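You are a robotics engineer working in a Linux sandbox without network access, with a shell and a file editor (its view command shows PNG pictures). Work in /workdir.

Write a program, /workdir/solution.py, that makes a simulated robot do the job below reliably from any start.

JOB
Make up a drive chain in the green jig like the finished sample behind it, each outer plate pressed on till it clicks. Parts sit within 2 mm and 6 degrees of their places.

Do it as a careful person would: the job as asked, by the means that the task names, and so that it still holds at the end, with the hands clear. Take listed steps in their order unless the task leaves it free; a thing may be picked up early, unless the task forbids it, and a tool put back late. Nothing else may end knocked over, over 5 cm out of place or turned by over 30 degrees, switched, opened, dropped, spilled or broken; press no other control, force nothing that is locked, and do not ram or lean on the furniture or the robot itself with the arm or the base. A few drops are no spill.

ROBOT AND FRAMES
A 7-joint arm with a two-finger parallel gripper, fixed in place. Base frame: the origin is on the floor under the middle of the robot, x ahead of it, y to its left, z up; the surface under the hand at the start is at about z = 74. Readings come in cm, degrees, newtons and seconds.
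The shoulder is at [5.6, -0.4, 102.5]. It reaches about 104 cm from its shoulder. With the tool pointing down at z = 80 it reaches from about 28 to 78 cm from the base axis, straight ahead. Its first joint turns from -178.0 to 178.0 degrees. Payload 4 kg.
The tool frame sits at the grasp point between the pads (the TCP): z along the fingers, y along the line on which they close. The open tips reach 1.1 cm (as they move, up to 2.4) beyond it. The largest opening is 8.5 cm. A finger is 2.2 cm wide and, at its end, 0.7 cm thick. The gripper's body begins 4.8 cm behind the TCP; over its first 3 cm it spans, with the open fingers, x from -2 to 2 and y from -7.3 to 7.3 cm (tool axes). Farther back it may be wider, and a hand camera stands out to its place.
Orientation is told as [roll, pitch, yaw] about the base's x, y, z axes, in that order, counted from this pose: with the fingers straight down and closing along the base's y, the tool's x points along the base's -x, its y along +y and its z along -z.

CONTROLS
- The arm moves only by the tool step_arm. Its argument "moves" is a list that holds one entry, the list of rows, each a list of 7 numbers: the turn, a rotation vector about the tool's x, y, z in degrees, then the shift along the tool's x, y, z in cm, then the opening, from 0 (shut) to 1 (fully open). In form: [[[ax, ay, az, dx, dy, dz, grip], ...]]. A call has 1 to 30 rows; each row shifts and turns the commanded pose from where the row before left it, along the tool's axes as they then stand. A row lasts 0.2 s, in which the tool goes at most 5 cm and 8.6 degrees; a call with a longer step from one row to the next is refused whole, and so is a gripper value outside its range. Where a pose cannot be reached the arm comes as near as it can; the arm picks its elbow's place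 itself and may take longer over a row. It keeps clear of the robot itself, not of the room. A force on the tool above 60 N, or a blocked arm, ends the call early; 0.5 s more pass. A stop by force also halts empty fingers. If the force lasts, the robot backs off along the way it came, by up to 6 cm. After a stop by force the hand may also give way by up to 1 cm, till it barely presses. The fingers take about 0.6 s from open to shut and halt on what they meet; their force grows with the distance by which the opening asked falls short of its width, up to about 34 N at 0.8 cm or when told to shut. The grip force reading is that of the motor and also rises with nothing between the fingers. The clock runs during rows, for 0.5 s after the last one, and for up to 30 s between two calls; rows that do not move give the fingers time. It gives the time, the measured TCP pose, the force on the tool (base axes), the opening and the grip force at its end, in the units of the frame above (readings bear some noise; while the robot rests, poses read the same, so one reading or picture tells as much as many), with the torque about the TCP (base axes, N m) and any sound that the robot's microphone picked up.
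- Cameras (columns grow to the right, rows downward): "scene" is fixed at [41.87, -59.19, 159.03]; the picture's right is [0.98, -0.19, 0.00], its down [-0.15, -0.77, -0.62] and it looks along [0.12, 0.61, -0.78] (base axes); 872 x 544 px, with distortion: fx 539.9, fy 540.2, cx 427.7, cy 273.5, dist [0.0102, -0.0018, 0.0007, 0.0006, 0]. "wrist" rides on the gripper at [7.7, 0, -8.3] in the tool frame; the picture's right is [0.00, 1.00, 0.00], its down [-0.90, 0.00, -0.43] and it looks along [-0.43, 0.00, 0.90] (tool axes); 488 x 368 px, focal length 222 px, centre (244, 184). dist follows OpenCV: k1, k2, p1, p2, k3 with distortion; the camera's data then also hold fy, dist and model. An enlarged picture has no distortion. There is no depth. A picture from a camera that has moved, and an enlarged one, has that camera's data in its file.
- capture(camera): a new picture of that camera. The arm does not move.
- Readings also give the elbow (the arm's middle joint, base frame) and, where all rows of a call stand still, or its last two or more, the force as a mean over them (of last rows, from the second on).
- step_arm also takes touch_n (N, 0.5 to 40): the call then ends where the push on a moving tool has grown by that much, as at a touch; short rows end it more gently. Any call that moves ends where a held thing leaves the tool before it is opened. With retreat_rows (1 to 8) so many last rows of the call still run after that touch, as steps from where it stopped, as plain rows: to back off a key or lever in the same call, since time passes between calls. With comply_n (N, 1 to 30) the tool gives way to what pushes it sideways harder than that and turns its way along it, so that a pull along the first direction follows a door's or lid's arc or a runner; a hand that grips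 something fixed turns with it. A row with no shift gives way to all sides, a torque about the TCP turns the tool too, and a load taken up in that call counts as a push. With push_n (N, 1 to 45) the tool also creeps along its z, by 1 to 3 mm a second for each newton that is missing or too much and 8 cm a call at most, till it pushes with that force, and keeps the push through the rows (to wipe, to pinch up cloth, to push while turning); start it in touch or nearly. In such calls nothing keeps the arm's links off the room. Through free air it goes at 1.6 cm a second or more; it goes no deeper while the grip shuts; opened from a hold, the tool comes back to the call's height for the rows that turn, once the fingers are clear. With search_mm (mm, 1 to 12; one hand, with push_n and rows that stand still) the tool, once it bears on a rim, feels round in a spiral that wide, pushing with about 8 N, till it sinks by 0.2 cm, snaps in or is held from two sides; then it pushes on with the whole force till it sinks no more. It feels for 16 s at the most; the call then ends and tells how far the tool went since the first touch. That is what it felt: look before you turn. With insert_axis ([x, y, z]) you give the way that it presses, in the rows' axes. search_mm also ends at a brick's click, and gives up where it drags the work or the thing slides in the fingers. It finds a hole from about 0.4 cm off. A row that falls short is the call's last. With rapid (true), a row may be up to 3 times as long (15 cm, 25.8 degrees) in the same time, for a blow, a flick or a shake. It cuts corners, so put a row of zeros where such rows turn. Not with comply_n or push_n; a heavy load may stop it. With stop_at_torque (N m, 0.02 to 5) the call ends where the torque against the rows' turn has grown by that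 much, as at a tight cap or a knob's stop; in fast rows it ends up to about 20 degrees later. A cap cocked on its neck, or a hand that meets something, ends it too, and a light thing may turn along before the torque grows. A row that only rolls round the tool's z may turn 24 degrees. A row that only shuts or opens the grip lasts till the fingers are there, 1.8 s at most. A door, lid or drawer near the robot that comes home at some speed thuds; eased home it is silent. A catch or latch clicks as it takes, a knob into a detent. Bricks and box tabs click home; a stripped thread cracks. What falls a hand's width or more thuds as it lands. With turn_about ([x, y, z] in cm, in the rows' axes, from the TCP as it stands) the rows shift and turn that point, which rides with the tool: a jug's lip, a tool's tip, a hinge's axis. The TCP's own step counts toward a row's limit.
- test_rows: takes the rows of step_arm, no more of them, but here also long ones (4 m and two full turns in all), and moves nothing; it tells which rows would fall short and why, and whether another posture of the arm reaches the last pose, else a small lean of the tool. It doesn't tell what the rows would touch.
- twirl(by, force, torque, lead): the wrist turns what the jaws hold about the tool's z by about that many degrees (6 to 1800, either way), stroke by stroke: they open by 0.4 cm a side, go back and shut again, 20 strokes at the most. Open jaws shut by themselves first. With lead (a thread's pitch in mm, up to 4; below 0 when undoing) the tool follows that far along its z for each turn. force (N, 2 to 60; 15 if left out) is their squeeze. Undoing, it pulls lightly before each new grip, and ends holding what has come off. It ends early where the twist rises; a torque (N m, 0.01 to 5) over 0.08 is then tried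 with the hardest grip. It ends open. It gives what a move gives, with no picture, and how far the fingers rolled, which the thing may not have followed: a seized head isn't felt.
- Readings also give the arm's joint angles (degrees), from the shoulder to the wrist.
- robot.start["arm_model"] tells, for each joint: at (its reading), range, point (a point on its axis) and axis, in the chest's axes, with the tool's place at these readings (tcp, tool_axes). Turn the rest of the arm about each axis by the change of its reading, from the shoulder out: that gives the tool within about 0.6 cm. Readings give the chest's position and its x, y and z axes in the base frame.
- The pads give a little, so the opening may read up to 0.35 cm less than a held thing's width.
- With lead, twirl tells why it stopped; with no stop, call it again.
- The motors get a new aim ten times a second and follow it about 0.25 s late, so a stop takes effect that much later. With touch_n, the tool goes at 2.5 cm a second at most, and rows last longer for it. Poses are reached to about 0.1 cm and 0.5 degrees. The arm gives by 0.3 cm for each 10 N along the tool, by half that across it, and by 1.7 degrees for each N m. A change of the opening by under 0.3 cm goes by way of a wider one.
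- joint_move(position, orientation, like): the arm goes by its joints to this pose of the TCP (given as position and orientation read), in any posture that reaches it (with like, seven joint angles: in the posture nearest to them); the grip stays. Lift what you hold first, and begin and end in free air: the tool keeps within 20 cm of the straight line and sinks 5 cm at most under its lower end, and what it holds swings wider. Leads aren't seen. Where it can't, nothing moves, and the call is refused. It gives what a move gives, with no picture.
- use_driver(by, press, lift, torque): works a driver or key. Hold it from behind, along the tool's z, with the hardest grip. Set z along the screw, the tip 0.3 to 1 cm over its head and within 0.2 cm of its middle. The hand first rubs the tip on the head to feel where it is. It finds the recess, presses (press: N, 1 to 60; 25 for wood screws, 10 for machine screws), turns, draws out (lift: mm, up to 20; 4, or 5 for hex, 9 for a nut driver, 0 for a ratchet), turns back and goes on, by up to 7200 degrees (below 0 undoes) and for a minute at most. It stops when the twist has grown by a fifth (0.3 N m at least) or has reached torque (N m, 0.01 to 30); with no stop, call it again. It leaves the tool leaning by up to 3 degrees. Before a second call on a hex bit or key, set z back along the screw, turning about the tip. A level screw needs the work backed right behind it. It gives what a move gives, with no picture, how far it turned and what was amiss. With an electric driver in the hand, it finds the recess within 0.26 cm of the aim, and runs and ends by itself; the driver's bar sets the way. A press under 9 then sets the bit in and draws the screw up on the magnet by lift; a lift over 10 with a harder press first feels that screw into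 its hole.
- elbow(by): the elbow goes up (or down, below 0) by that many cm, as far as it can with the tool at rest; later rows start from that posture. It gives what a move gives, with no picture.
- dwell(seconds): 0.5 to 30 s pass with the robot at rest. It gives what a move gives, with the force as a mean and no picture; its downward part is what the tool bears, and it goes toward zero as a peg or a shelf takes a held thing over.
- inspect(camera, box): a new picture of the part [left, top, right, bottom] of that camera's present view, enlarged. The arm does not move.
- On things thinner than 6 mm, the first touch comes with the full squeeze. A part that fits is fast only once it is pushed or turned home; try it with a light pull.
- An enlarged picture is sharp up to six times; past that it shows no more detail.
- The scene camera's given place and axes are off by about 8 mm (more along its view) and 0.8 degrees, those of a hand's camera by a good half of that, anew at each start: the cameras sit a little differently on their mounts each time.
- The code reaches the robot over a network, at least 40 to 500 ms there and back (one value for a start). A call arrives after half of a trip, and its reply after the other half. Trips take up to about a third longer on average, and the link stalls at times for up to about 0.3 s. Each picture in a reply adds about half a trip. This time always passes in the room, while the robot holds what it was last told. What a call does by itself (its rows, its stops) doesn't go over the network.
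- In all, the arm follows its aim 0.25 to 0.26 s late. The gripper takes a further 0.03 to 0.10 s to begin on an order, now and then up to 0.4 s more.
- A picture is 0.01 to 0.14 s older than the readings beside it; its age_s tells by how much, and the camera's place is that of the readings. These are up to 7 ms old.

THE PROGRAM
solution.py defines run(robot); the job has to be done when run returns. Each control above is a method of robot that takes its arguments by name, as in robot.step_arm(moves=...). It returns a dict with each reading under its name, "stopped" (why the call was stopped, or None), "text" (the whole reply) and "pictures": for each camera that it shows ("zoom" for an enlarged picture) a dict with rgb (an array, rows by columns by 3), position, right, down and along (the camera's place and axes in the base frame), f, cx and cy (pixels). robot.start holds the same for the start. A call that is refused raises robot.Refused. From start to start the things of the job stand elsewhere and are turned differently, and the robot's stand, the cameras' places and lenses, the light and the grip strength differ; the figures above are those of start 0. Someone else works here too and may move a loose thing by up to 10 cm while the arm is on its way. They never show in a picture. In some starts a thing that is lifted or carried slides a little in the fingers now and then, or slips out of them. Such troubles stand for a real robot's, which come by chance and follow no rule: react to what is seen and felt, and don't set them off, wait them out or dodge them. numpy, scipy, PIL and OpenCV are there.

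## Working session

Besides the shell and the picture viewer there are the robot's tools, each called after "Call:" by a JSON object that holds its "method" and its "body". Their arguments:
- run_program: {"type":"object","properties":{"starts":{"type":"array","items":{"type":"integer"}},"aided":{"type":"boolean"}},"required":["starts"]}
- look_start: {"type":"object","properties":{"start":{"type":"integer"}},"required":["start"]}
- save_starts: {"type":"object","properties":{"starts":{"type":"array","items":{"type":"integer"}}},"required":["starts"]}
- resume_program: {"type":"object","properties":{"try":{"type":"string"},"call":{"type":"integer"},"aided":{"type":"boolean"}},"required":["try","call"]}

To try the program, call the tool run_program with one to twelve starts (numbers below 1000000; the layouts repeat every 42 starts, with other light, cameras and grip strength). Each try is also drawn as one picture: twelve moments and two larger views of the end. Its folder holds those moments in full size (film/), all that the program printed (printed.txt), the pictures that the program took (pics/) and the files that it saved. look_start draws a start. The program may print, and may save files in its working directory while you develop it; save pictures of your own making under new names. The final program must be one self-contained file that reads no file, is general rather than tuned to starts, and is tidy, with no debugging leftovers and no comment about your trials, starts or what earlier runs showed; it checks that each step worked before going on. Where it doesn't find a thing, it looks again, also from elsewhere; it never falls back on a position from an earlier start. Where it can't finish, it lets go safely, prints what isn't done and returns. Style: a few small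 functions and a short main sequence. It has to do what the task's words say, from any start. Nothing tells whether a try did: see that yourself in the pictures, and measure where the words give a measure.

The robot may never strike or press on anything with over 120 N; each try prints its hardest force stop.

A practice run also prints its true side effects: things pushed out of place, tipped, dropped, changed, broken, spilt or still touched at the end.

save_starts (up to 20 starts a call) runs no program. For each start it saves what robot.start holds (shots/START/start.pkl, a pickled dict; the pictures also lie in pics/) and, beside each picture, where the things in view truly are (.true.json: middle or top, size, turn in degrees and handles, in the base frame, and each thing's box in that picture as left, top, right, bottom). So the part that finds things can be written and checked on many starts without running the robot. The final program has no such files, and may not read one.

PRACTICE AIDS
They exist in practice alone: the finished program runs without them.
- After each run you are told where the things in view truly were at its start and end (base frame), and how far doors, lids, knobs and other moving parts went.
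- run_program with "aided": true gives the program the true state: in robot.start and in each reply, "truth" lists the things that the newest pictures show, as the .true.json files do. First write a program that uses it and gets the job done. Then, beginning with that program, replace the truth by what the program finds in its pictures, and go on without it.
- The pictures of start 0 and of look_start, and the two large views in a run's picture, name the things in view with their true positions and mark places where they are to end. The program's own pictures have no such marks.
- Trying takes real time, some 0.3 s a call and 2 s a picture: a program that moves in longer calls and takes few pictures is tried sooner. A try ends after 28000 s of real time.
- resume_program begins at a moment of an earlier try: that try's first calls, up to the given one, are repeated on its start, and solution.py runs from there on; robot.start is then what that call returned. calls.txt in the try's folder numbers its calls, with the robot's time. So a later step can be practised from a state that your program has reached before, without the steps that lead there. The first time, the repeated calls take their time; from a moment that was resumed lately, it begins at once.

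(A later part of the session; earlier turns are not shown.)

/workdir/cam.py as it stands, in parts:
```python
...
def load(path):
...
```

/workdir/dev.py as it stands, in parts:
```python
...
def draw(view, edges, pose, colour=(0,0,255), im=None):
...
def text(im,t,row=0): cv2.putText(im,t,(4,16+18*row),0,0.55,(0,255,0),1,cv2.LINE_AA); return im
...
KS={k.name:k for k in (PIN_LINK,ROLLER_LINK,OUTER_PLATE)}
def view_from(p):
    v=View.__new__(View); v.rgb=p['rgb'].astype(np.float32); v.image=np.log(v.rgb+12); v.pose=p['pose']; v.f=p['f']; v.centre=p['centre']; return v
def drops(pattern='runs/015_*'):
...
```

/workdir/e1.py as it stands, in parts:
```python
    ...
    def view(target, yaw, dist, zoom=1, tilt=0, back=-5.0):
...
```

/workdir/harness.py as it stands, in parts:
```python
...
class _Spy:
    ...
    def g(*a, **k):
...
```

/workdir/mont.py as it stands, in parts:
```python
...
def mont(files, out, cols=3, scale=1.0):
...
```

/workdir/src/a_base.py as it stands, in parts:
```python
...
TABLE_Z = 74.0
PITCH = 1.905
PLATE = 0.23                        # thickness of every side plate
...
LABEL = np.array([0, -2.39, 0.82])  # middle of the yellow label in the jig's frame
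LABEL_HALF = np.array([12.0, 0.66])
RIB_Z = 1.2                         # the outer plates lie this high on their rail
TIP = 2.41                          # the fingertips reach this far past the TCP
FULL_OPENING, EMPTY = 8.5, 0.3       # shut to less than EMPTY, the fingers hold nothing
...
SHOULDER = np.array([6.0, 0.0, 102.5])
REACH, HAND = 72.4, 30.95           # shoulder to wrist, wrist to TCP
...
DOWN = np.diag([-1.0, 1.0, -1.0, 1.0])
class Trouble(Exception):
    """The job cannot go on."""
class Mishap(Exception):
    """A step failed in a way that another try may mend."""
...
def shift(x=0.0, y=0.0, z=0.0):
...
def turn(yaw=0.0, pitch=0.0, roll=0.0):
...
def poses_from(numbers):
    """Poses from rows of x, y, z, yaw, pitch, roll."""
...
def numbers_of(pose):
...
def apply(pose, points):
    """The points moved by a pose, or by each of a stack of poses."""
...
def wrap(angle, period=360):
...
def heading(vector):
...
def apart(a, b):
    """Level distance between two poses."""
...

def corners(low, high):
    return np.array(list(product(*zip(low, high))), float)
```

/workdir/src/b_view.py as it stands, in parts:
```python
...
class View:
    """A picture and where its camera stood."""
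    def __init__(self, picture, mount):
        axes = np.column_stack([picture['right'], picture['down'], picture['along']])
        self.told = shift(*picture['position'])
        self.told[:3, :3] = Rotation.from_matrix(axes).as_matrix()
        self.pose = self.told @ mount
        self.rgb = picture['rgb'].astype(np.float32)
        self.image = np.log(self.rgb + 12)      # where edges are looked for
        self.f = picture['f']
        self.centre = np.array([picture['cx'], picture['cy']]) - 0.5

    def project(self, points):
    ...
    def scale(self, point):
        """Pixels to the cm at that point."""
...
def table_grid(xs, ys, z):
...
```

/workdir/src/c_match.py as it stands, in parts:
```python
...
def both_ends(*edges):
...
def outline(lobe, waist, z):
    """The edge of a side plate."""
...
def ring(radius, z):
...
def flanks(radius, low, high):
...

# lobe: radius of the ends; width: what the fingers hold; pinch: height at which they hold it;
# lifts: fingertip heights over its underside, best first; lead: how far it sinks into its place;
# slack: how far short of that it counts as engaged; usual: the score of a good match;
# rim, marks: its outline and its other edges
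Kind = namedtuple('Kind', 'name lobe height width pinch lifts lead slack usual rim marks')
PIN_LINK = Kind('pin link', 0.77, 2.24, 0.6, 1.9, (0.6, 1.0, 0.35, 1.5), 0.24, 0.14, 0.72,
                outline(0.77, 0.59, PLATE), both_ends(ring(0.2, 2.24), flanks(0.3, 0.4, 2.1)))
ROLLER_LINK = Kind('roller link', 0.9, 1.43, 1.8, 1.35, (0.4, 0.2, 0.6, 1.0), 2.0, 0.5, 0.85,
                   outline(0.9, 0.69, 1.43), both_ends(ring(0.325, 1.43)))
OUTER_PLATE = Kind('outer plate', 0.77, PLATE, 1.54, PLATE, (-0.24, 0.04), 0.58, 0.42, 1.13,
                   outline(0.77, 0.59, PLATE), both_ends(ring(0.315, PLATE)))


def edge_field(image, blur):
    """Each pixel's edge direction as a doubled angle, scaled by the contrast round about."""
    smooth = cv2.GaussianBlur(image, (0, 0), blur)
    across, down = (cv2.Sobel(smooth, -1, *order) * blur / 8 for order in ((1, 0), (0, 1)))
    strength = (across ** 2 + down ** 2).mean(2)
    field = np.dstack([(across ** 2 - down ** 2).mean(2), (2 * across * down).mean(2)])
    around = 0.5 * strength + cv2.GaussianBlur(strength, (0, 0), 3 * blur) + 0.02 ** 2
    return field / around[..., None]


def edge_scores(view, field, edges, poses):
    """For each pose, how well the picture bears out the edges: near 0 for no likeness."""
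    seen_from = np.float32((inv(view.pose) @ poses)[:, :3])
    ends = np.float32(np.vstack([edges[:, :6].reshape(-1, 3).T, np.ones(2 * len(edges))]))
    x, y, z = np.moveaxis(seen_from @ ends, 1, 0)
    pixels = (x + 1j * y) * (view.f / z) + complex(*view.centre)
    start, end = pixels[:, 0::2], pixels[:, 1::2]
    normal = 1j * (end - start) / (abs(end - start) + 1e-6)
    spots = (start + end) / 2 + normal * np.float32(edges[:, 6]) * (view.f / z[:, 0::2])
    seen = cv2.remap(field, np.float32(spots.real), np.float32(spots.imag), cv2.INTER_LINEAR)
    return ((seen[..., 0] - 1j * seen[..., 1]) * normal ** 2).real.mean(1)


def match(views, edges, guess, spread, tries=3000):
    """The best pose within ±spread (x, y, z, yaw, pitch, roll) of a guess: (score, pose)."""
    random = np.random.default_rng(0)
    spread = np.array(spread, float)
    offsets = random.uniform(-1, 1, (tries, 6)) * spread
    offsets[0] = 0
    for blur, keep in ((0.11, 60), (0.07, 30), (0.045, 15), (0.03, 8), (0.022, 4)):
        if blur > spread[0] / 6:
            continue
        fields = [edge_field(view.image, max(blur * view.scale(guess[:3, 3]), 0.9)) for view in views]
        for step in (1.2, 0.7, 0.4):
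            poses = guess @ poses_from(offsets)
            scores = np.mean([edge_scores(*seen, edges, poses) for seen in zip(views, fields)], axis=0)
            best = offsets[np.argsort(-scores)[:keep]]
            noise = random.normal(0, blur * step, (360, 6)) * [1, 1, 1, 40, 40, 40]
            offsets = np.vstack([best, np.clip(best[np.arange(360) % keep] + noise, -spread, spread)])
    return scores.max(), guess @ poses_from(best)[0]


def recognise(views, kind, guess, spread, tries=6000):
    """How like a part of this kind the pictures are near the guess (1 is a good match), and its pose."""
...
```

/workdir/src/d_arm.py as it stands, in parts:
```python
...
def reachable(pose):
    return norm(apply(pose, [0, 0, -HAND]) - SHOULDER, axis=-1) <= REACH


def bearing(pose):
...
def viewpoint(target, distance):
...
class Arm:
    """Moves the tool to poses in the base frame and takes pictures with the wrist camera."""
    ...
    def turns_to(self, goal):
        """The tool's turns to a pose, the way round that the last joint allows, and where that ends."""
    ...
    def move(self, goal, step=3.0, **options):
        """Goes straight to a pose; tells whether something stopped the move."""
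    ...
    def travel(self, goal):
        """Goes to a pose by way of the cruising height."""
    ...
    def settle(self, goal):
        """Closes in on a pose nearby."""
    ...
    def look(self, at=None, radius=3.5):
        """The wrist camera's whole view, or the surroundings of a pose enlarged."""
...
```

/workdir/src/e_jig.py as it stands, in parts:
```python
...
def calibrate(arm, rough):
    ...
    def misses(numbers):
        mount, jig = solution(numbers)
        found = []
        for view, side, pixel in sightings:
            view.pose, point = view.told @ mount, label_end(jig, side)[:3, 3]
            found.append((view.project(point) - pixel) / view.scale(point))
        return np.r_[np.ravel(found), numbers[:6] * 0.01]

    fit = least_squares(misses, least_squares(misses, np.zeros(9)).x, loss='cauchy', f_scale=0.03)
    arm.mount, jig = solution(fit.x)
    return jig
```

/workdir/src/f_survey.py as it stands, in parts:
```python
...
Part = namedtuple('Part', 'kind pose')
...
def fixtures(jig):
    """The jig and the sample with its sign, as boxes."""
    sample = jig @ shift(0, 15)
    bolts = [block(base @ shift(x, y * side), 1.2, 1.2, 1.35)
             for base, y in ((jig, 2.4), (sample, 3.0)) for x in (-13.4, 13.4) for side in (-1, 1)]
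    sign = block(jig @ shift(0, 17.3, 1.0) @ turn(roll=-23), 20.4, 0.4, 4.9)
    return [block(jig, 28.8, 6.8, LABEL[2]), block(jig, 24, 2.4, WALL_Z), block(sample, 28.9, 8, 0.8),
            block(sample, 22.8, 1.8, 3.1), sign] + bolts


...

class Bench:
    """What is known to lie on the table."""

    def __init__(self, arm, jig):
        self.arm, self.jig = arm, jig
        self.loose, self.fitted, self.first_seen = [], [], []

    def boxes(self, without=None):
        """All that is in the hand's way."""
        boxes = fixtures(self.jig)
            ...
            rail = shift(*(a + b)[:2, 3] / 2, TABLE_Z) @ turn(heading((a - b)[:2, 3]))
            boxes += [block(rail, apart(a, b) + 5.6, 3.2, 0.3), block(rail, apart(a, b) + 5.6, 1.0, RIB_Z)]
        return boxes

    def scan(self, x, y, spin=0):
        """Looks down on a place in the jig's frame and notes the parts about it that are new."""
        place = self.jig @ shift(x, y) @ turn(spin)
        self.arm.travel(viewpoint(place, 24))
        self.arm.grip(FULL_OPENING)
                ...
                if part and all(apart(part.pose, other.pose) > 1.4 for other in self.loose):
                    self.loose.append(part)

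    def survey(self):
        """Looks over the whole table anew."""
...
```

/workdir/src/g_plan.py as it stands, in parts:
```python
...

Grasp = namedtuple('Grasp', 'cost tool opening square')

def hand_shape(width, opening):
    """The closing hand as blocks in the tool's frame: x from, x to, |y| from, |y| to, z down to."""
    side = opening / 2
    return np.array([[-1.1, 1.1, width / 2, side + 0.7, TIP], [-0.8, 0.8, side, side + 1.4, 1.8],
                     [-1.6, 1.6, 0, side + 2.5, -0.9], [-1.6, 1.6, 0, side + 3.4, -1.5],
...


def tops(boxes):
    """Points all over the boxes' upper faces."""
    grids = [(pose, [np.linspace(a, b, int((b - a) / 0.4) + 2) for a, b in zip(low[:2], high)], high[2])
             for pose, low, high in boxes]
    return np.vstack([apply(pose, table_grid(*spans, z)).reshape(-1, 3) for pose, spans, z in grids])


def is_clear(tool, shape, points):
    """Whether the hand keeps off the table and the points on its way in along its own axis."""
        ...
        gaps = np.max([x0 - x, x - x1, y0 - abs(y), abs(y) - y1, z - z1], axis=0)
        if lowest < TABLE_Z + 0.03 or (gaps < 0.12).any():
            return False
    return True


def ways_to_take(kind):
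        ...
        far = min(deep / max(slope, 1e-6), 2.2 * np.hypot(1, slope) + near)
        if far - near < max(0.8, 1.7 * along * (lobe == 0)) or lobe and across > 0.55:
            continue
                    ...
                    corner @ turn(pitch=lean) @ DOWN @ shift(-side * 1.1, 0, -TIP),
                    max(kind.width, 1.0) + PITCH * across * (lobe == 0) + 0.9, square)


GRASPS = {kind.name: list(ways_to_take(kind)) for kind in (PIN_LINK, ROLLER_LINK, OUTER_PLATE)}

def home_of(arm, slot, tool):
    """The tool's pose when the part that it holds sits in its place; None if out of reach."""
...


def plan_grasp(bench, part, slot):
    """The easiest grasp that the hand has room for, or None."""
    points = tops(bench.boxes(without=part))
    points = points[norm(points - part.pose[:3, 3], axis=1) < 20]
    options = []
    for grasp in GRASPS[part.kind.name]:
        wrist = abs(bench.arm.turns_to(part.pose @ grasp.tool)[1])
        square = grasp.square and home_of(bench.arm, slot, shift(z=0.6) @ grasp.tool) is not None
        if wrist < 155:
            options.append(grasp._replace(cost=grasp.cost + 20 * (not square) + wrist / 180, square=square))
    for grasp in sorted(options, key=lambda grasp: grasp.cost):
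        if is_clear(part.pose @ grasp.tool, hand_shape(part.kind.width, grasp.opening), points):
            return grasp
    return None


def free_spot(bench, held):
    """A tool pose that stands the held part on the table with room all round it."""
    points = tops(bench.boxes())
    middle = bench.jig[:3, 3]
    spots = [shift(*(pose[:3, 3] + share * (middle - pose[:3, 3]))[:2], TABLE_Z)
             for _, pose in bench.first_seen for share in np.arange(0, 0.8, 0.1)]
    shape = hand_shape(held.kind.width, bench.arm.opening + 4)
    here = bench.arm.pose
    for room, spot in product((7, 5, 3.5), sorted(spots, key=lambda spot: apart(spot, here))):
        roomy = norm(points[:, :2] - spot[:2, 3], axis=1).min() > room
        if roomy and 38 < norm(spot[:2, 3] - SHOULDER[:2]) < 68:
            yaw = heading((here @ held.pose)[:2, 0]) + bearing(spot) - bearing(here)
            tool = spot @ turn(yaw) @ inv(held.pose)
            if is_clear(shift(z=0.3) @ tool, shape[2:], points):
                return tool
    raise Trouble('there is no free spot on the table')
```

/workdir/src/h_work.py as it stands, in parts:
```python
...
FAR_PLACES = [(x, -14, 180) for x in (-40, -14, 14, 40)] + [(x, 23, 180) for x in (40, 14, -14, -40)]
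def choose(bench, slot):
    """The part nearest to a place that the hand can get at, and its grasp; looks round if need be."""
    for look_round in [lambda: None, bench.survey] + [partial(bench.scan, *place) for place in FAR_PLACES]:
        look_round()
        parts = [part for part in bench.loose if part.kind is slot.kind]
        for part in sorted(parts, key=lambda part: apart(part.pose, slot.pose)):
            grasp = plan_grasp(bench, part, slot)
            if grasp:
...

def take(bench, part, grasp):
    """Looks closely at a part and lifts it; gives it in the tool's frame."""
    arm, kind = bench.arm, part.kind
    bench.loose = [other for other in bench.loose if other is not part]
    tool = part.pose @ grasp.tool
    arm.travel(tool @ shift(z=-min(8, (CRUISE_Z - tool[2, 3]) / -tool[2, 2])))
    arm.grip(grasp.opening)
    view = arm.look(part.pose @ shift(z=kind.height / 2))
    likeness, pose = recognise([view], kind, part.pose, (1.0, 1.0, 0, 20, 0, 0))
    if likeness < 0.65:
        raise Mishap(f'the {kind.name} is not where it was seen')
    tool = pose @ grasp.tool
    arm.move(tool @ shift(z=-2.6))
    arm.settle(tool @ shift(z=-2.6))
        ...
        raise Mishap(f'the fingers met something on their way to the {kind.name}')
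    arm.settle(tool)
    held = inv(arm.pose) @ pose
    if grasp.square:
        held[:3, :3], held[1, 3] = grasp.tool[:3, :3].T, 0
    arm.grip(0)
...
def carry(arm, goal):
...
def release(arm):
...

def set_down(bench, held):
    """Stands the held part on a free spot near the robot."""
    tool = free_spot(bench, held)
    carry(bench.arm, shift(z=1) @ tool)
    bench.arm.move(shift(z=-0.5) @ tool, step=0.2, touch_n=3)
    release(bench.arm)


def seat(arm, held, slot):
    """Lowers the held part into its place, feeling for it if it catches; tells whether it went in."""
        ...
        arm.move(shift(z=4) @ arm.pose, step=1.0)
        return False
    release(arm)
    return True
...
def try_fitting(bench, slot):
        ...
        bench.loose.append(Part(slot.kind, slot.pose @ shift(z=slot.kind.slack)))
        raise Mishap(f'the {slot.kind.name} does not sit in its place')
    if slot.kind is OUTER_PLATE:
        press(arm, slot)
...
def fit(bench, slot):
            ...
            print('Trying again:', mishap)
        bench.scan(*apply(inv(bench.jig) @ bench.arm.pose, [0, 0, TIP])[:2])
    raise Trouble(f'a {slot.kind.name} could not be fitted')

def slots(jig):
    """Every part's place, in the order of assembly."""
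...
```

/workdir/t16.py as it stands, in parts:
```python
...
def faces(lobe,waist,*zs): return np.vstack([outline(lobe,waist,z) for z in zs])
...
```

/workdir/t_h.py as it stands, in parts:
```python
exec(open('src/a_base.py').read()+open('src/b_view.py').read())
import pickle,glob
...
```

```bash
cd /workdir; cp -r src src_v2; python3 - <<'E'
def sub(f,a,b):
    s=open(f).read(); assert a in s,(f,a); open(f,'w').write(s.replace(a,b,1))
f='src/b_view.py'
sub(f,"""        self.f = picture['f']
""","""        self.heed = 1.0                         # how much each pixel's edge counts
        self.f = picture['f']
""")
f='src/c_match.py'
sub(f,"""# lobe: radius of the ends;""",'''def body(lobe, waist, plates, *others):
    """All edges of a part, each followed by whether it shows past the plates along each sightline."""
    rims = [outline(lobe, waist, z + up) for z in plates for up in (0, PLATE)]
    edges = np.vstack([*rims, both_ends(*others)])
    rays = SIGHTLINES[:, None] * np.geomspace(0.08, 3, 25)[:, None]
    x, y, z = np.moveaxis((edges[:, None, None, :3] + edges[:, None, None, 3:6]) / 2 + rays, -1, 0)
    radius = np.hypot(abs(x) - PITCH / 2, y)
    inside = (radius > 0.33) & (radius < lobe - 0.02) | (abs(x) < 0.6) & (abs(y) < waist - 0.02)
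    inside &= np.any([abs(z - low - PLATE / 2) < 0.11 for low in plates], axis=0)
    return np.hstack([edges, ~inside.any(-1)])


# lobe: radius of the ends;''')
sub(f,"""# rim, marks: its outline and its other edges
Kind = namedtuple('Kind', 'name lobe height width pinch lifts lead slack usual rim marks')""","""# rim, marks: its outline and its other edges when it stands upright; body: its edges however it lies
Kind = namedtuple('Kind', 'name lobe height width pinch lifts lead slack usual rim marks body')
SIGHTLINES = np.float32(Rotation.random(400, 0).apply([0, 0, 1]))""")
sub(f,"flanks(0.3, 0.4, 2.1)))\n","flanks(0.3, 0.4, 2.1)),\n                body(0.77, 0.59, [0], ring(0.22, 2.24), flanks(0.3, 0.4, 2.1)))\n")
sub(f,"both_ends(ring(0.325, 1.43)))\n","both_ends(ring(0.325, 1.43)),\n                   body(0.9, 0.69, [0, 1.2], ring(0.325, 0), ring(0.325, 1.43), flanks(0.6, 0.3, 1.13)))\n")
sub(f,"both_ends(ring(0.315, PLATE)))\n","both_ends(ring(0.315, PLATE)),\n                   body(0.77, 0.59, [0], ring(0.315, 0), ring(0.315, PLATE)))\n")
sub(f,'''def edge_field(image, blur):
    """Each pixel's edge direction as a doubled angle, scaled by the contrast round about."""
    smooth = cv2.GaussianBlur(image, (0, 0), blur)
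''','''def edge_field(view, blur):
    """Each pixel's edge direction as a doubled angle, scaled by the contrast round about."""
    smooth = cv2.GaussianBlur(view.image, (0, 0), blur)
''')
sub(f,'''    return field / around[..., None]
''','''    return field * (view.heed / around)[..., None]


def agreement(field, spots, normals):
    """How clearly an edge runs through each pixel across its normal, both given as complex numbers."""
    seen = cv2.remap(field, np.float32(spots.real), np.float32(spots.imag), cv2.INTER_LINEAR)
    return ((seen[..., 0] - 1j * seen[..., 1]) * normals ** 2).real


def disregard(view, scale, parts):
    """Makes a view blind to long straight edges and to those of the given parts."""
    field = edge_field(view, max(0.1 * scale, 1))
    normals = np.exp(0.5j * np.angle(cv2.GaussianBlur(field, (0, 0), 0.15 * scale) @ [1, 1j]))
    rows, columns = np.indices(normals.shape)
    goes_on = [np.mean([agreement(field, columns + 1j * (rows + normals * way * cm * scale), normals)
                        for cm in (1.2, 1.8, 2.4, 3)], axis=0) for way in (-1, 1)]
    view.heed = np.float32(np.clip(1.4 - 2 * np.maximum(*goes_on), 0, 1))
    for kind, pose in parts:
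        pieces = view.project(apply(pose, kind.body[:, :6].reshape(-1, 2, 3)))
        cv2.polylines(view.heed, np.int32(pieces.clip(-9999, 9999)), False, 0, int(0.25 * scale) + 1)
''')
sub(f,'''    seen = cv2.remap(field, np.float32(spots.real), np.float32(spots.imag), cv2.INTER_LINEAR)
    return ((seen[..., 0] - 1j * seen[..., 1]) * normal ** 2).real.mean(1)
''','''    if edges.shape[1] == 7:
        return agreement(field, spots, normal).mean(1)
    eye = -np.einsum('nij,ni->nj', seen_from[:, :, :3], seen_from[:, :, 3])
    shown = np.float32(edges[:, 7:].T)[(eye @ SIGHTLINES.T).argmax(1)]
    lengths = shown * abs(end - start) * z[:, 0::2] / view.f
    return (agreement(field, spots, normal) * lengths).sum(1) / (lengths.sum(1) + 5)
''')
sub(f,"edge_field(view.image, max(blur","edge_field(view, max(blur")
sub(f,'''            poses = guess @ poses_from(offsets)
            scores = np.mean([edge_scores(*seen, edges, poses) for seen in zip(views, fields)], axis=0)
''','''            poses, some = guess @ poses_from(offsets), edges[::3 if len(offsets) > 10000 else 1]
            scores = np.mean([edge_scores(*seen, some, poses) for seen in zip(views, fields)], axis=0)
''')
s=open(f).read()+'''

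def recognise_anyhow(views, kind, middle, reach):
    """The score and pose of the best match near a point for a part in any attitude."""
    half = kind.height / 2
    edges = kind.body.copy()
    edges[:, [2, 5]] -= half
    score, pose = match(views, edges, shift(*middle), (reach, reach, 1.2, 180, 40, 180), 30000)
    return score, pose @ turn(roll=180 * (pose[2, 2] < 0 and kind is not PIN_LINK)) @ shift(z=-half)
'''
open(f,'w').write(s)
sub('dev.py',"v.pose=p['pose'];","v.heed=1.0; v.pose=p['pose'];")
E
cat > t18.py <<'E'
from dev import *
D=drops()
for i,o in list(enumerate(D))[int(sys.argv[1])::2]:
    t=o['true']; c=np.array(t['centre']); k=KS[o['kind']]
    if norm(c[:2]-o['place'][:2,3])>5.5: continue
    if t['tilt'] in (0,180) and i%3: continue
    rnd=np.random.default_rng(i); t0=time.time()
    for v in o['V']: disregard(v,v.scale(c),[])
    s,p=recognise_anyhow(o['V'],k,[*(c[:2]+rnd.uniform(-1.2,1.2,2)),75.2],1.6)
    tilt=np.degrees(np.arccos(p[2,2])); err=norm(apply(p,[0,0,k.height/2])-c)
    tt=t['tilt'] if o['kind']=='pin link' else min(t['tilt'],180-t['tilt'])
    print(i,o['kind'][0],'OK ' if err<0.3 and abs(tilt-tt)<11 else 'BAD',f'{s:.2f} e{err:.2f} t{tt}/{tilt:.0f}',end=' | ',flush=True)
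E
(OMP_NUM_THREADS=1 timeout 550 python3 t18.py 0 > a.txt 2>&1 &  OMP_NUM_THREADS=1 timeout 550 python3 t18.py 1 > b.txt 2>&1; wait); cat a.txt; echo; cat b.txt
```

```text
4 o OK  0.41 e0.05 t34/30 | 8 r OK  0.50 e0.11 t15/14 | 10 r OK  0.45 e0.14 t13/8 | 12 o OK  0.65 e0.11 t0/4 | 20 r OK  0.56 e0.08 t13/12 | 24 o OK  0.40 e0.10 t34/33 | 28 p OK  0.46 e0.11 t105/104 | 30 r OK  0.53 e0.06 t0/0 | 36 o OK  0.60 e0.06 t11/10 | 42 r OK  0.56 e0.08 t0/1 | 44 o BAD 0.48 e0.04 t19/1 | 48 p OK  0.30 e0.23 t16/5 | 50 p OK  0.57 e0.04 t14/14 | 54 o OK  0.41 e0.02 t42/31 | 58 p BAD 0.37 e0.34 t117/118 | 60 r BAD 0.41 e0.45 t0/23 | 
3 o OK  0.41 e0.02 t39/36 | 5 o OK  0.40 e0.07 t28/23 | 7 p OK  0.44 e0.07 t33/33 | 9 r OK  0.50 e0.08 t0/2 | 15 p OK  0.35 e0.12 t55/54 | 21 o OK  0.69 e0.05 t0/0 | 25 o BAD 0.41 e0.11 t38/27 | 31 r BAD 0.29 e0.87 t90/15 | 33 o OK  0.60 e0.02 t12/11 | 37 p OK  0.39 e0.02 t74/72 | 39 p BAD 0.33 e0.37 t105/95 | 43 o OK  0.60 e0.05 t16/16 | 51 r OK  0.60 e0.12 t0/0 | 57 o BAD 0.27 e0.50 t90/80 | 59 r OK  0.50 e0.07 t13/13 | 
```

```bash
cd /workdir; python3 - <<'E'
f='src/c_match.py'; s=open(f).read()
s=s.replace("""    score, pose = match(views, edges, shift(*middle), (reach, reach, 1.2, 180, 40, 180), 30000)
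""","""    _, pose = match(views, edges, shift(*middle), (reach, reach, 1.2, 180, 40, 180), 30000)
    for spread in (0.7, 0.3):
        score, pose = match(views, edges, pose, np.repeat([spread, 50 * spread], 3), 2000)
""")
open(f,'w').write(s)
E
(OMP_NUM_THREADS=1 timeout 550 python3 t18.py 0 > a.txt 2>&1 &  OMP_NUM_THREADS=1 timeout 550 python3 t18.py 1 > b.txt 2>&1; wait); cat a.txt; echo; cat b.txt
cat > t19.py <<'E'
from dev import *
D=drops(); ims=[]
def show(v,k,p,c,R=75):
    eye=apply(inv(p),v.pose[:3,3]); e=k.body[k.body[:,7+(SIGHTLINES@eye).argmax()]>0]
    q=np.int32(v.project(c)).clip([R,R],[488-R,368-R]); w=View.__new__(View); w.__dict__.update(v.__dict__)
    w.rgb=cv2.resize(v.rgb[q[1]-R:q[1]+R,q[0]-R:q[0]+R],None,fx=3,fy=3,interpolation=cv2.INTER_CUBIC).clip(0,255); w.f=v.f*3; w.centre=(v.centre-(q-R)+.5)*3-.5
    return draw(w,e,p)
if __name__=='__main__':
  for i in (31,38,39,57):
    o=D[i]; t=o['true']; c=np.array(t['centre']); k=KS[o['kind']]
    for v in o['V']: disregard(v,v.scale(c),[])
    e=k.body.copy(); e[:,[2,5]]-=k.height/2
    s,p=max((match(o['V'],e,shift(*c)@turn(t['yaw'],0,r*t['tilt']),(.2,.2,.2,8,8,8),1000) for r in (1,-1)),key=lambda r:r[0])
    ims+=[text(show(v,k,p@shift(z=-k.height/2),c),f'{i} {s:.2f}') for v in o['V']]
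  mont(ims,'m.png',4)
E
OMP_NUM_THREADS=1 timeout 300 python3 t19.py
```

```text
4 o OK  0.41 e0.04 t34/29 | 8 r OK  0.50 e0.12 t15/14 | 10 r OK  0.61 e0.04 t13/13 | 12 o OK  0.65 e0.11 t0/2 | 20 r OK  0.56 e0.08 t13/12 | 24 o OK  0.40 e0.09 t34/32 | 28 p OK  0.50 e0.05 t105/103 | 30 r OK  0.54 e0.06 t0/1 | 36 o OK  0.60 e0.07 t11/11 | 42 r OK  0.56 e0.07 t0/0 | 44 o OK  0.56 e0.06 t19/16 | 48 p OK  0.48 e0.08 t16/16 | 50 p OK  0.58 e0.04 t14/14 | 54 o OK  0.47 e0.05 t42/39 | 58 p OK  0.45 e0.09 t117/116 | 60 r OK  0.60 e0.08 t0/0 | 
3 o OK  0.41 e0.02 t39/36 | 5 o OK  0.40 e0.07 t28/24 | 7 p OK  0.44 e0.08 t33/33 | 9 r OK  0.50 e0.08 t0/2 | 15 p OK  0.35 e0.12 t55/54 | 21 o OK  0.69 e0.05 t0/2 | 25 o OK  0.51 e0.04 t38/38 | 31 r BAD 0.31 e0.76 t90/19 | 33 o OK  0.60 e0.02 t12/11 | 37 p OK  0.40 e0.03 t74/72 | 39 p OK  0.45 e0.04 t105/106 | 43 o OK  0.60 e0.05 t16/16 | 51 r OK  0.60 e0.12 t0/0 | 57 o BAD 0.28 e0.51 t90/82 | 59 r OK  0.50 e0.07 t13/13 | 
```

View /workdir/m.png

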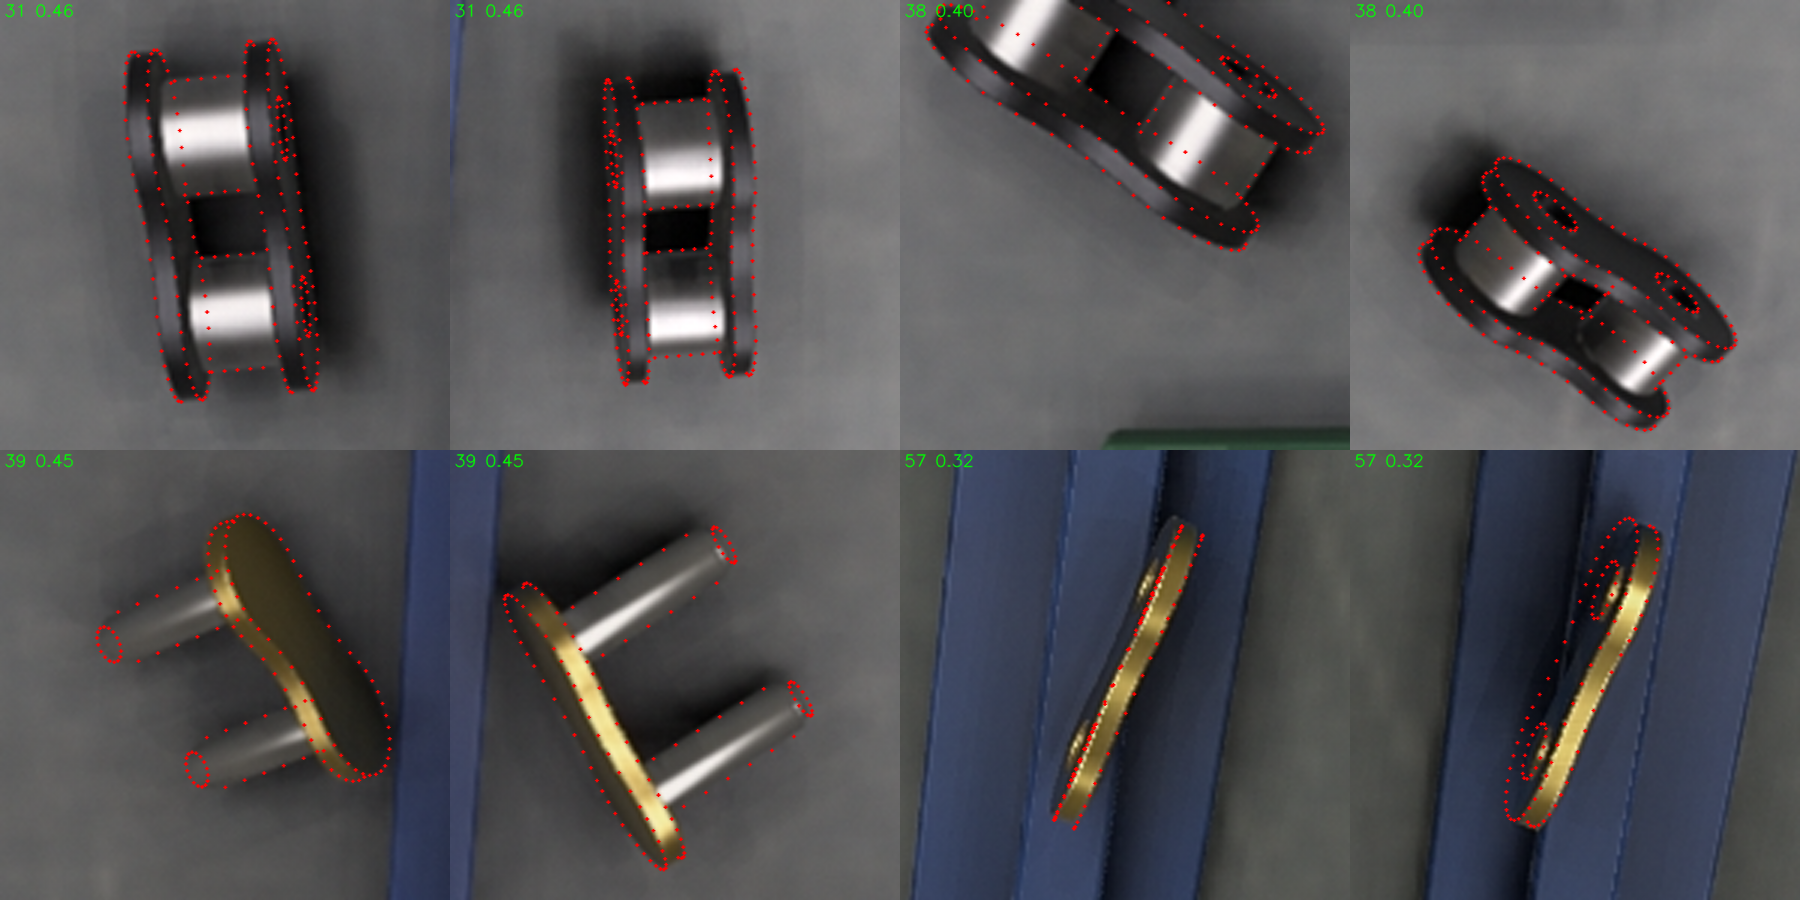

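```bash
cd /workdir; python3 - <<'E'
f='src/c_match.py'; s=open(f).read()
s=s.replace("""    _, pose = match(views, edges, shift(*middle), (reach, reach, 1.2, 180, 40, 180), 30000)
    for spread in (0.7, 0.3):
        score, pose = match(views, edges, pose, np.repeat([spread, 50 * spread], 3), 2000)
    return score, pose @ turn(roll=180 * (pose[2, 2] < 0 and kind is not PIN_LINK)) @ shift(z=-half)
""","""    found = []
    for roll, sink, rise, tilts in ((0, 0, 1.2, (30, 50)), (98, 0.35, 0.15, (3, 10)), (85, 0, 0.9, (30, 40))):
        rolled = edges.copy()
        rolled[:, :6] = apply(turn(roll=roll), edges[:, :6].reshape(-1, 2, 3)).reshape(-1, 6)
        score, pose = match(views, edges, shift(*middle) @ shift(z=-sink), (reach, reach, rise, 180, *tilts), 12000, roll)
        found.append((score, pose))
    _, pose = max(found, key=lambda each: each[0])
    for spread in (0.7, 0.3):
        score, pose = match(views, edges, pose, np.repeat([spread, 50 * spread], 3), 2000)
    return score, pose @ turn(roll=180 * (pose[2, 2] < 0 and kind is not PIN_LINK)) @ shift(z=-half)
""").replace("""        rolled = edges.copy()
        rolled[:, :6] = apply(turn(roll=roll), edges[:, :6].reshape(-1, 2, 3)).reshape(-1, 6)
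""","")
s=s.replace("def match(views, edges, guess, spread, tries=3000):","def match(views, edges, guess, spread, tries=3000, roll=0):")
s=s.replace("guess @ poses_from(offsets), edges","guess @ poses_from(offsets) @ turn(roll=roll), edges").replace("guess @ poses_from(best)[0]","guess @ poses_from(best)[0] @ turn(roll=roll)")
open(f,'w').write(s)
E
sed -i "s/e{err:.2f} t{tt}\/{tilt:.0f}'/e{err:.2f} t{tt}\/{tilt:.0f} {time.time()-t0:.0f}s'/; s/>5.5: continue/>6.5: continue/" t18.py
(OMP_NUM_THREADS=1 timeout 550 python3 t18.py 0 > a.txt 2>&1 &  OMP_NUM_THREADS=1 timeout 550 python3 t18.py 1 > b.txt 2>&1; wait); cat a.txt; echo; cat b.txt
```

```text
4 o OK  0.41 e0.05 t34/29 3s | 8 r OK  0.50 e0.11 t15/14 4s | 10 r OK  0.60 e0.05 t13/13 5s | 12 o OK  0.65 e0.12 t0/2 3s | 20 r OK  0.58 e0.07 t13/13 4s | 24 o OK  0.40 e0.10 t34/32 3s | 28 p OK  0.50 e0.03 t105/103 4s | 30 r OK  0.54 e0.05 t0/2 5s | 36 o OK  0.61 e0.07 t11/11 3s | 38 r OK  0.39 e0.03 t90/90 5s | 42 r OK  0.56 e0.07 t0/0 5s | 44 o OK  0.57 e0.05 t19/19 4s | 48 p OK  0.48 e0.08 t16/16 4s | 50 p OK  0.58 e0.05 t14/14 4s | 54 o OK  0.46 e0.05 t42/40 4s | 58 p OK  0.44 e0.08 t117/116 4s | 60 r OK  0.59 e0.07 t0/0 5s | 
3 o OK  0.41 e0.02 t39/35 3s | 5 o OK  0.40 e0.08 t28/25 3s | 7 p OK  0.44 e0.08 t33/33 3s | 9 r OK  0.50 e0.07 t0/2 4s | 15 p OK  0.35 e0.12 t55/55 3s | 19 r OK  0.42 e0.07 t15/15 5s | 21 o OK  0.69 e0.05 t0/0 3s | 25 o OK  0.51 e0.04 t38/37 4s | 31 r OK  0.44 e0.09 t90/85 5s | 33 o OK  0.60 e0.02 t12/11 4s | 37 p OK  0.40 e0.02 t74/72 4s | 39 p OK  0.45 e0.03 t105/105 4s | 43 o OK  0.60 e0.06 t16/17 4s | 45 o BAD 0.29 e1.44 t90/85 4s | 51 r OK  0.61 e0.11 t0/0 6s | 57 o OK  0.32 e0.06 t90/82 4s | 59 r OK  0.49 e0.06 t13/14 5s | 
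```

```bash
cd /workdir; python3 - <<'E'
def sub(f,a,b):
    s=open(f).read(); assert a in s,(f,a); open(f,'w').write(s.replace(a,b,1))
f='src/a_base.py'
sub(f,"""RIB_Z = 1.2                         # the outer plates lie this high on their rail
""","""SAMPLE_Y = 15.0                     # the finished sample's line in the jig's frame
RAIL_Z, RIB_Z = 0.3, 1.2            # foot and rib of the rail that the outer plates lie on
""")
sub(f,"""def corners(""",'''def lean_of(tool):
    """How far a tool leans from pointing straight down."""
    return np.degrees(np.arccos(np.clip(-tool[2, 2], -1, 1)))


def corners(''')
f='src/d_arm.py'
sub(f,"    return norm(apply(pose, [0, 0, -HAND]) - SHOULDER, axis=-1) <= REACH","    return 28 < norm(apply(pose, [0, 0, -HAND]) - SHOULDER) <= REACH")
f='src/f_survey.py'
sub(f,"shift(0, 15)","shift(0, SAMPLE_Y)")
sub(f,"3.2, 0.3)","3.2, RAIL_Z)")
sub(f,'''class Bench:''','''def levelled(pose):
    """The pose laid flat on the surface under it, if it nearly is so."""
    x, y, z, yaw = numbers_of(pose)[:4]
    for level in TABLE_Z + np.array([0, RAIL_Z, LABEL[2], RIB_Z]):
        if abs(z - level) < 0.17 and lean_of(pose @ DOWN) < 5:
            return shift(x, y, level) @ turn(yaw)
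    return pose


def is_upright(part):
    return lean_of(part.pose @ DOWN) < 0.01


class Bench:''')
sub(f,"""        self.loose, self.fitted, self.first_seen = [], [], []
""","""        self.loose, self.fitted, self.first_seen = [], [], []
        self.mishaps = []       # places in the jig's frame near which a part went astray
""")
sub(f,'''that are new."""
        place = self.jig @ shift(x, y) @ turn(spin)
''','''that are new."""
        place, known = self.jig @ shift(x, y) @ turn(spin), len(self.loose)
''')
sub(f,'''                    self.loose.append(part)
''','''                    self.loose.append(part)
        return self.loose[known:]
''')
s=open(f).read()+'''
    def look_round(self, place, distance, radius):
        """Views of a place from four sides, blind to all that is known to be there."""
        views = []
        for spin in (0, 90, 180, 270):
            self.arm.travel(viewpoint(place @ turn(spin), distance))
            views.append(self.arm.look(place, radius))
            disregard(views[-1], views[-1].scale(place[:3, 3]), self.loose + self.fitted)
        return views

    def is_stray(self, kind, pose):
        """Whether a part seen in this pose is neither one of the sample's nor known already."""
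        x, y, _ = apply(inv(self.jig), pose[:3, 3])
        known = [other for like, other in self.loose + self.fitted if like is kind]
        return (abs(x) > 12.5 or abs(y - SAMPLE_Y) > 1.6) and all(apart(pose, other) > 1 for other in known)

    def leads(self, kind, x, y):
        """Rough poses of what may be a stray part near a place in the jig's frame, likeliest first."""
        fresh = self.scan(x, y)
        self.loose = self.loose[:len(self.loose) - len(fresh)]
        yield from (part.pose for part in fresh if part.kind is kind)
        views = self.look_round(self.jig @ shift(x, y, 1), 18, 11)
        for dx, dy in sorted(product(range(-9, 10, 3), repeat=2), key=norm):
            over_jig = abs(x + dx) < 13 and abs(y + dy) < 2.5
            for z in (1.2, 3.6)[:1 + over_jig]:
                score, pose = recognise_anyhow(views, kind, apply(self.jig, [x + dx, y + dy, z]), 1.6)
                if score > 0.24 and self.is_stray(kind, pose):
                    yield pose

    def hunt(self, kind, x, y):
        """Looks for a part that went astray near a place in the jig's frame, however it lies."""
        for lead in self.leads(kind, x, y):
            middle = apply(lead, [0, 0, kind.height / 2])
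            views = self.look_round(self.jig @ shift(*apply(inv(self.jig), middle)), 10, 4.5)
            score, pose = recognise_anyhow(views, kind, np.maximum(middle, [-999, -999, TABLE_Z + 1.2]), 1.0)
            if score > 0.3 and self.is_stray(kind, pose):
                self.loose.append(Part(kind, levelled(pose)))
                return
'''
open(f,'w').write(s)
f='src/g_plan.py'
sub(f,"Grasp = namedtuple('Grasp', 'cost tool opening square')","""# tool: its pose in the part's frame; width: what the fingers shut on; opening: theirs on the way in;
# square: the part can be fitted as it is held; feel: the fingertips first feel for what it lies on
Grasp = namedtuple('Grasp', 'cost tool width opening square feel', defaults=(False, False))""")
sub(f,"side + 0.7, TIP],","side + 0.7, TIP - 0.1],")
sub(f,'''def tops(boxes):
    """Points all over the boxes' upper faces."""
    grids = [(pose, [np.linspace(a, b, int((b - a) / 0.4) + 2) for a, b in zip(low[:2], high)], high[2])
             for pose, low, high in boxes]
    return np.vstack([apply(pose, table_grid(*spans, z)).reshape(-1, 3) for pose, spans, z in grids])
''','''def fill(box):
    """Points all through a box."""
    spans = [np.linspace(a, b, int((b - a) / 0.4) + 2) for a, b in zip(box.low, box.high)]
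    return apply(box.pose, np.stack(np.meshgrid(*spans), -1).reshape(-1, 3))
''')
sub(f,"lowest < TABLE_Z + 0.03","lowest < TABLE_Z + 0.12")
sub(f,"far - near < max(0.8,","far - near < max(0.7,")
sub(f,"""                    max(kind.width, 1.0) + PITCH * across * (lobe == 0) + 0.9, square)
""","""                    kind.width, max(kind.width, 1.0) + PITCH * across * (lobe == 0) + 0.9,
                    square, 0 < lift < 0.1)
""")
sub(f,'''def home_of(''','''def ways_to_salvage(part):
    """Grasps of a part however it lies, good only for setting it down somewhere else."""
    kind, pose = part
    middle = shift(*apply(pose, [0, 0, kind.height / 2]))
    for spin, lean, roll in product(range(0, 360, 15), range(-48, 49, 8), (0, -12, 12)):
        frame = inv(pose) @ middle @ turn(spin, lean, roll) @ DOWN
        skew = np.degrees(np.arcsin([abs(frame[2, 1]), abs(frame[:2, 1]).min()]))
        if skew[0] > 20:
            continue
        cost = abs(lean) / 6 + abs(roll) / 3 + skew.sum() / 3 + max(0, lean_of(frame) - 60) / 2
        x, y, z = apply(inv(frame), kind.body[:, :3]).T + [[0], [1], [0]] * kind.body[:, 6]
        for aside, depth in product(np.arange(-1.6, 1.7, 0.4), np.arange(-0.6, 1.3, 0.2)):
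            on_pad = np.minimum(1.1 - abs(x - aside), depth - z)
            if on_pad.max() > 0.15:
                low, high = y[on_pad > -0.15].min(), y[on_pad > -0.15].max()
                margin = min(on_pad[y < low + 0.1].max(), on_pad[y > high - 0.1].max())
                if margin > 0.15 and high - low > 0.55:
                    yield Grasp(cost + 25 * max(0, 0.6 - margin), frame @ shift(aside, (low + high) / 2, depth - TIP),
                                high - low, high - low + 0.9)


def home_of(''')
s=open(f).read(); s=s[:s.index('def plan_grasp')]+'''def plan_grasp(bench, part, slot):
    """The easiest grasp that the hand has room for, or None."""
    def wrist(grasp):
        return abs(bench.arm.turns_to(part.pose @ grasp.tool)[1])

    def for_slot(grasp):
        square = grasp.square and home_of(bench.arm, slot, shift(z=0.6) @ grasp.tool) is not None
        return grasp._replace(cost=grasp.cost + 20 * (not square) + wrist(grasp) / 180, square=square)

    points = np.vstack([fill(box) for box in bench.boxes(without=part)])
    points = points[norm(points - part.pose[:3, 3], axis=1) < 20]
    usual = map(for_slot, GRASPS[part.kind.name] if is_upright(part) else [])
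    for grasps, limit in ((usual, 155), (ways_to_salvage(part), 120)):
        for grasp in sorted(grasps, key=lambda grasp: grasp.cost):
            shape = hand_shape(grasp.width, grasp.opening)
            if is_clear(part.pose @ grasp.tool, shape, points) and wrist(grasp) < limit:
                return grasp
    return None


def standing(held, spot):
    """The tool's pose that puts the held part on a spot, as upright as the hand's lean allows."""
    tool = spot @ inv(held.pose)
    pivot = shift(*spot[:3, 3]) @ turn(heading(tool[:2, 2]))
    tool = pivot @ turn(pitch=max(0, lean_of(tool) - 42)) @ inv(pivot) @ tool
    ends = np.vstack([apply(held.pose, held.kind.body[:, :3]), corners((-1.1, -1, TIP), (1.1, 1, TIP))])
    return shift(z=TABLE_Z - apply(tool, ends)[:, 2].min()) @ tool


def free_spot(bench, held):
    """A tool pose that stands the held part on the table with room all round it."""
    points = np.vstack([fill(box) for box in bench.boxes()])
    middle = bench.jig[:3, 3]
    spots = [shift(*(pose[:3, 3] + share * (middle - pose[:3, 3]))[:2], TABLE_Z)
             for _, pose in bench.first_seen for share in np.arange(0, 0.8, 0.1)]
    shape = hand_shape(held.kind.width, bench.arm.opening + 4)
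    here, may_topple = bench.arm.pose, lean_of(inv(held.pose)) > 70
    for room, spot in product((7, 5, 3.5), sorted(spots, key=lambda spot: apart(spot, here))):
        roomy = norm(points[:, :2] - spot[:2, 3], axis=1).min() > room
        if roomy and 38 < norm(spot[:2, 3] - SHOULDER[:2]) < 68:
            for swing in (0, 90, -90, 180):
                yaw = heading((here @ held.pose)[:2, 0]) + bearing(spot) - bearing(here) + swing
                tool = standing(held, spot @ turn(yaw))
                sideways = abs(wrap(heading(tool[:2, 2]) - bearing(spot), 180)) > 44
                if (sideways or not may_topple) and is_clear(tool, shape[2:], points):
                    return tool
    raise Trouble('there is no free spot on the table')
'''
open(f,'w').write(s)
f='src/h_work.py'
sub(f,'''    for look_round in [lambda: None, bench.survey] + [partial(bench.scan, *place) for place in FAR_PLACES]:
        look_round()
        parts = [part for part in bench.loose if part.kind is slot.kind]
        for part in sorted(parts, key=lambda part: apart(part.pose, slot.pose)):
''','''    searches = [lambda: None, bench.survey] + [partial(bench.scan, *place) for place in FAR_PLACES]
    searches += [partial(bench.hunt, slot.kind, *place) for place in bench.mishaps[:-4:-1]]
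    for search in searches:
        search()
        parts = [part for part in bench.loose if part.kind is slot.kind]
        for part in sorted(parts, key=lambda part: (is_upright(part), apart(part.pose, slot.pose))):
''')
sub(f,'''    view = arm.look(part.pose @ shift(z=kind.height / 2))
    likeness, pose = recognise([view], kind, part.pose, (1.0, 1.0, 0, 20, 0, 0))
    if likeness < 0.65:
        raise Mishap(f'the {kind.name} is not where it was seen')
    tool = pose @ grasp.tool
''','''    if is_upright(part):
        view = arm.look(pose @ shift(z=kind.height / 2))
        likeness, pose = recognise([view], kind, pose, (1.0, 1.0, 0, 20, 0, 0))
        if likeness < 0.65:
            raise Mishap(f'the {kind.name} is not where it was seen')
        tool = pose @ grasp.tool
''')
sub(f,"    arm, kind = bench.arm, part.kind\n    bench.loose","    arm, (kind, pose) = bench.arm, part\n    bench.loose")
sub(f,"    tool = part.pose @ grasp.tool\n    arm.travel","    tool = pose @ grasp.tool\n    arm.travel")
sub(f,'''    arm.settle(tool)
    held''','''    arm.settle(tool)
    if grasp.feel:
        arm.move(shift(z=-0.4) @ arm.pose, step=0.1, touch_n=2)
    held''')
sub(f,'''    """Stands the held part on a free spot near the robot."""
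    tool = free_spot(bench, held)
    carry(bench.arm, shift(z=1) @ tool)
    bench.arm.move(shift(z=-0.5) @ tool, step=0.2, touch_n=3)
    release(bench.arm)
''','''    """Stands the held part on a free spot near the robot."""
    tool = free_spot(bench, held)
    carry(bench.arm, shift(z=1.2) @ tool)
    bench.arm.move(shift(z=-0.7) @ tool, step=0.2, touch_n=3)
    release(bench.arm)
    if not any(part.kind is held.kind for part in bench.scan(*under_hand(bench))):
        raise Mishap(f'the {held.kind.name} does not stand where it was put down')
''')
sub(f,'''def set_down(''','''def under_hand(bench):
    """The place under the fingertips, in the jig's frame."""
    return apply(inv(bench.jig) @ bench.arm.pose, [0, 0, TIP])[:2]


def set_down(''')
sub(f,'''        raise Mishap(f'the {slot.kind.name} does not sit in its place')
''','''        return False
''')
sub(f,'''        bench.scan(*apply(inv(bench.jig) @ bench.arm.pose, [0, 0, TIP])[:2])
    raise Trouble(f'a {slot.kind.name} could not be fitted')''','''            bench.mishaps.append(under_hand(bench))
            bench.hunt(slot.kind, *bench.mishaps[-1])
    raise Trouble(f'the next {slot.kind.name} could not be fitted')''')
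E
cat > t20.py <<'E'
from dev import *
D=drops(); r=type('R',(),{})(); r.start=pickle.load(open('shots/0/start.pkl','rb'))
for i,o in list(enumerate(D))[int(sys.argv[1])::2]:
    t=o['true']; c=np.array(t['centre']); k=KS[o['kind']]
    if norm(c[:2]-o['place'][:2,3])>6.5 or t['tilt'] in (0,180) and i%3: continue
    for v in o['V']: disregard(v,v.scale(c),[])
    s,p=recognise_anyhow(o['V'],k,[*c[:2],75.2],0.5); part=Part(k,levelled(p))
    b=Bench(Arm(r),o['jig']); b.first_seen=[Part(KS[n],q) for n,q in o['first']]; b.loose=[q for q in b.first_seen if apart(q.pose,p)>2.5 and any(norm(np.array(u['centre'][:2])-q.pose[:2,3])<.3 for u in o['truth'])]+[part]
    t0=time.time(); g=plan_grasp(b,part,[q for q in slots(b.jig) if q.kind is k][2]); t1=time.time()-t0
    if g is None: print(i,k.name[0],t['tilt'],'NONE',f'{t1:.0f}s',apply(inv(b.jig),c)); continue
    T=part.pose@g.tool; b.arm.pose=T; b.arm.opening=0; held=Part(k,inv(g.tool)); f=free_spot(b,held)
    print(i,k.name[0],t['tilt'],f'c{g.cost:.0f} w{g.width:.1f} sq{g.square:d}{g.feel:d} lean {lean_of(T):.0f}/{lean_of(g.tool):.0f} down {lean_of(f):.0f}/{lean_of(f@held.pose@DOWN):.0f} {t1:.0f}s',flush=True)
E
(OMP_NUM_THREADS=1 timeout 570 python3 t20.py 0 > a.txt 2>&1 &  OMP_NUM_THREADS=1 timeout 570 python3 t20.py 1 > b.txt 2>&1; wait); cat a.txt b.txt
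```

```text
4 o 34 NONE 17s [-10.41  -4.52   0.7 ]
8 r 15 c1 w3.7 sq00 lean 0/14 down 14/0 3s
10 r 13 c6 w1.8 sq00 lean 14/16 down 16/0 4s
12 o 0 c25 w1.5 sq01 lean 10/10 down 10/0 1s
20 r 167 c1 w3.7 sq00 lean 0/13 down 13/0 4s
24 o 34 c6 w3.4 sq00 lean 0/32 down 32/0 2s
28 p 105 c47 w3.4 sq00 lean 16/118 down 42/76 11s
30 r 0 c0 w1.8 sq10 lean 0/0 down 0/0 1s
36 o 169 NONE 32s [ 0.63 -5.38  0.4 ]
38 r 90 c12 w3.8 sq00 lean 16/74 down 42/32 1s
42 r 0 c0 w1.8 sq10 lean 0/0 down 0/0 1s
44 o 161 c7 w3.4 sq00 lean 0/18 down 18/0 3s
48 p 16 c3 w2.5 sq00 lean 0/15 down 15/0 3s
50 p 14 c4 w2.5 sq00 lean 0/14 down 14/0 4s
54 o 42 NONE 10s [-12.79  -4.84   1.  ]
58 p 117 c22 w3.4 sq00 lean 32/85 down 42/43 1s
60 r 180 c0 w1.8 sq10 lean 0/0 down 0/0 1s
3 o 39 c15 w3.4 sq00 lean 16/51 down 42/9 6s
5 o 152 NONE 29s [-4.61 -4.52  0.6 ]
7 p 33 c9 w0.7 sq00 lean 12/28 down 28/0 2s
9 r 0 c23 w1.8 sq00 lean 0/0 down 0/0 1s
15 p 55 c5 w2.4 sq00 lean 0/54 down 42/12 1s
19 r 165 c2 w1.8 sq00 lean 0/15 down 15/0 3s
21 o 0 c1 w1.5 sq11 lean 0/0 down 0/0 0s
25 o 38 c11 w3.4 sq00 lean 0/37 down 37/0 2s
31 r 90 c8 w3.9 sq00 lean 24/61 down 42/19 1s
33 o 12 NONE 32s [10.73 -5.98  0.4 ]
37 p 74 c8 w3.4 sq00 lean 16/56 down 42/14 1s
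39 p 105 c15 w3.4 sq00 lean 48/57 down 42/15 1s
43 o 164 c8 w3.4 sq00 lean 0/16 down 16/0 3s
45 o 90 NONE 7s [-5.58 -2.42  1.6 ]
51 r 0 c0 w1.8 sq10 lean 0/0 down 0/0 1s
57 o 90 c8 w3.4 sq00 lean 24/58 down 42/16 1s
59 r 167 c2 w1.8 sq00 lean 0/14 down 14/0 3s
```

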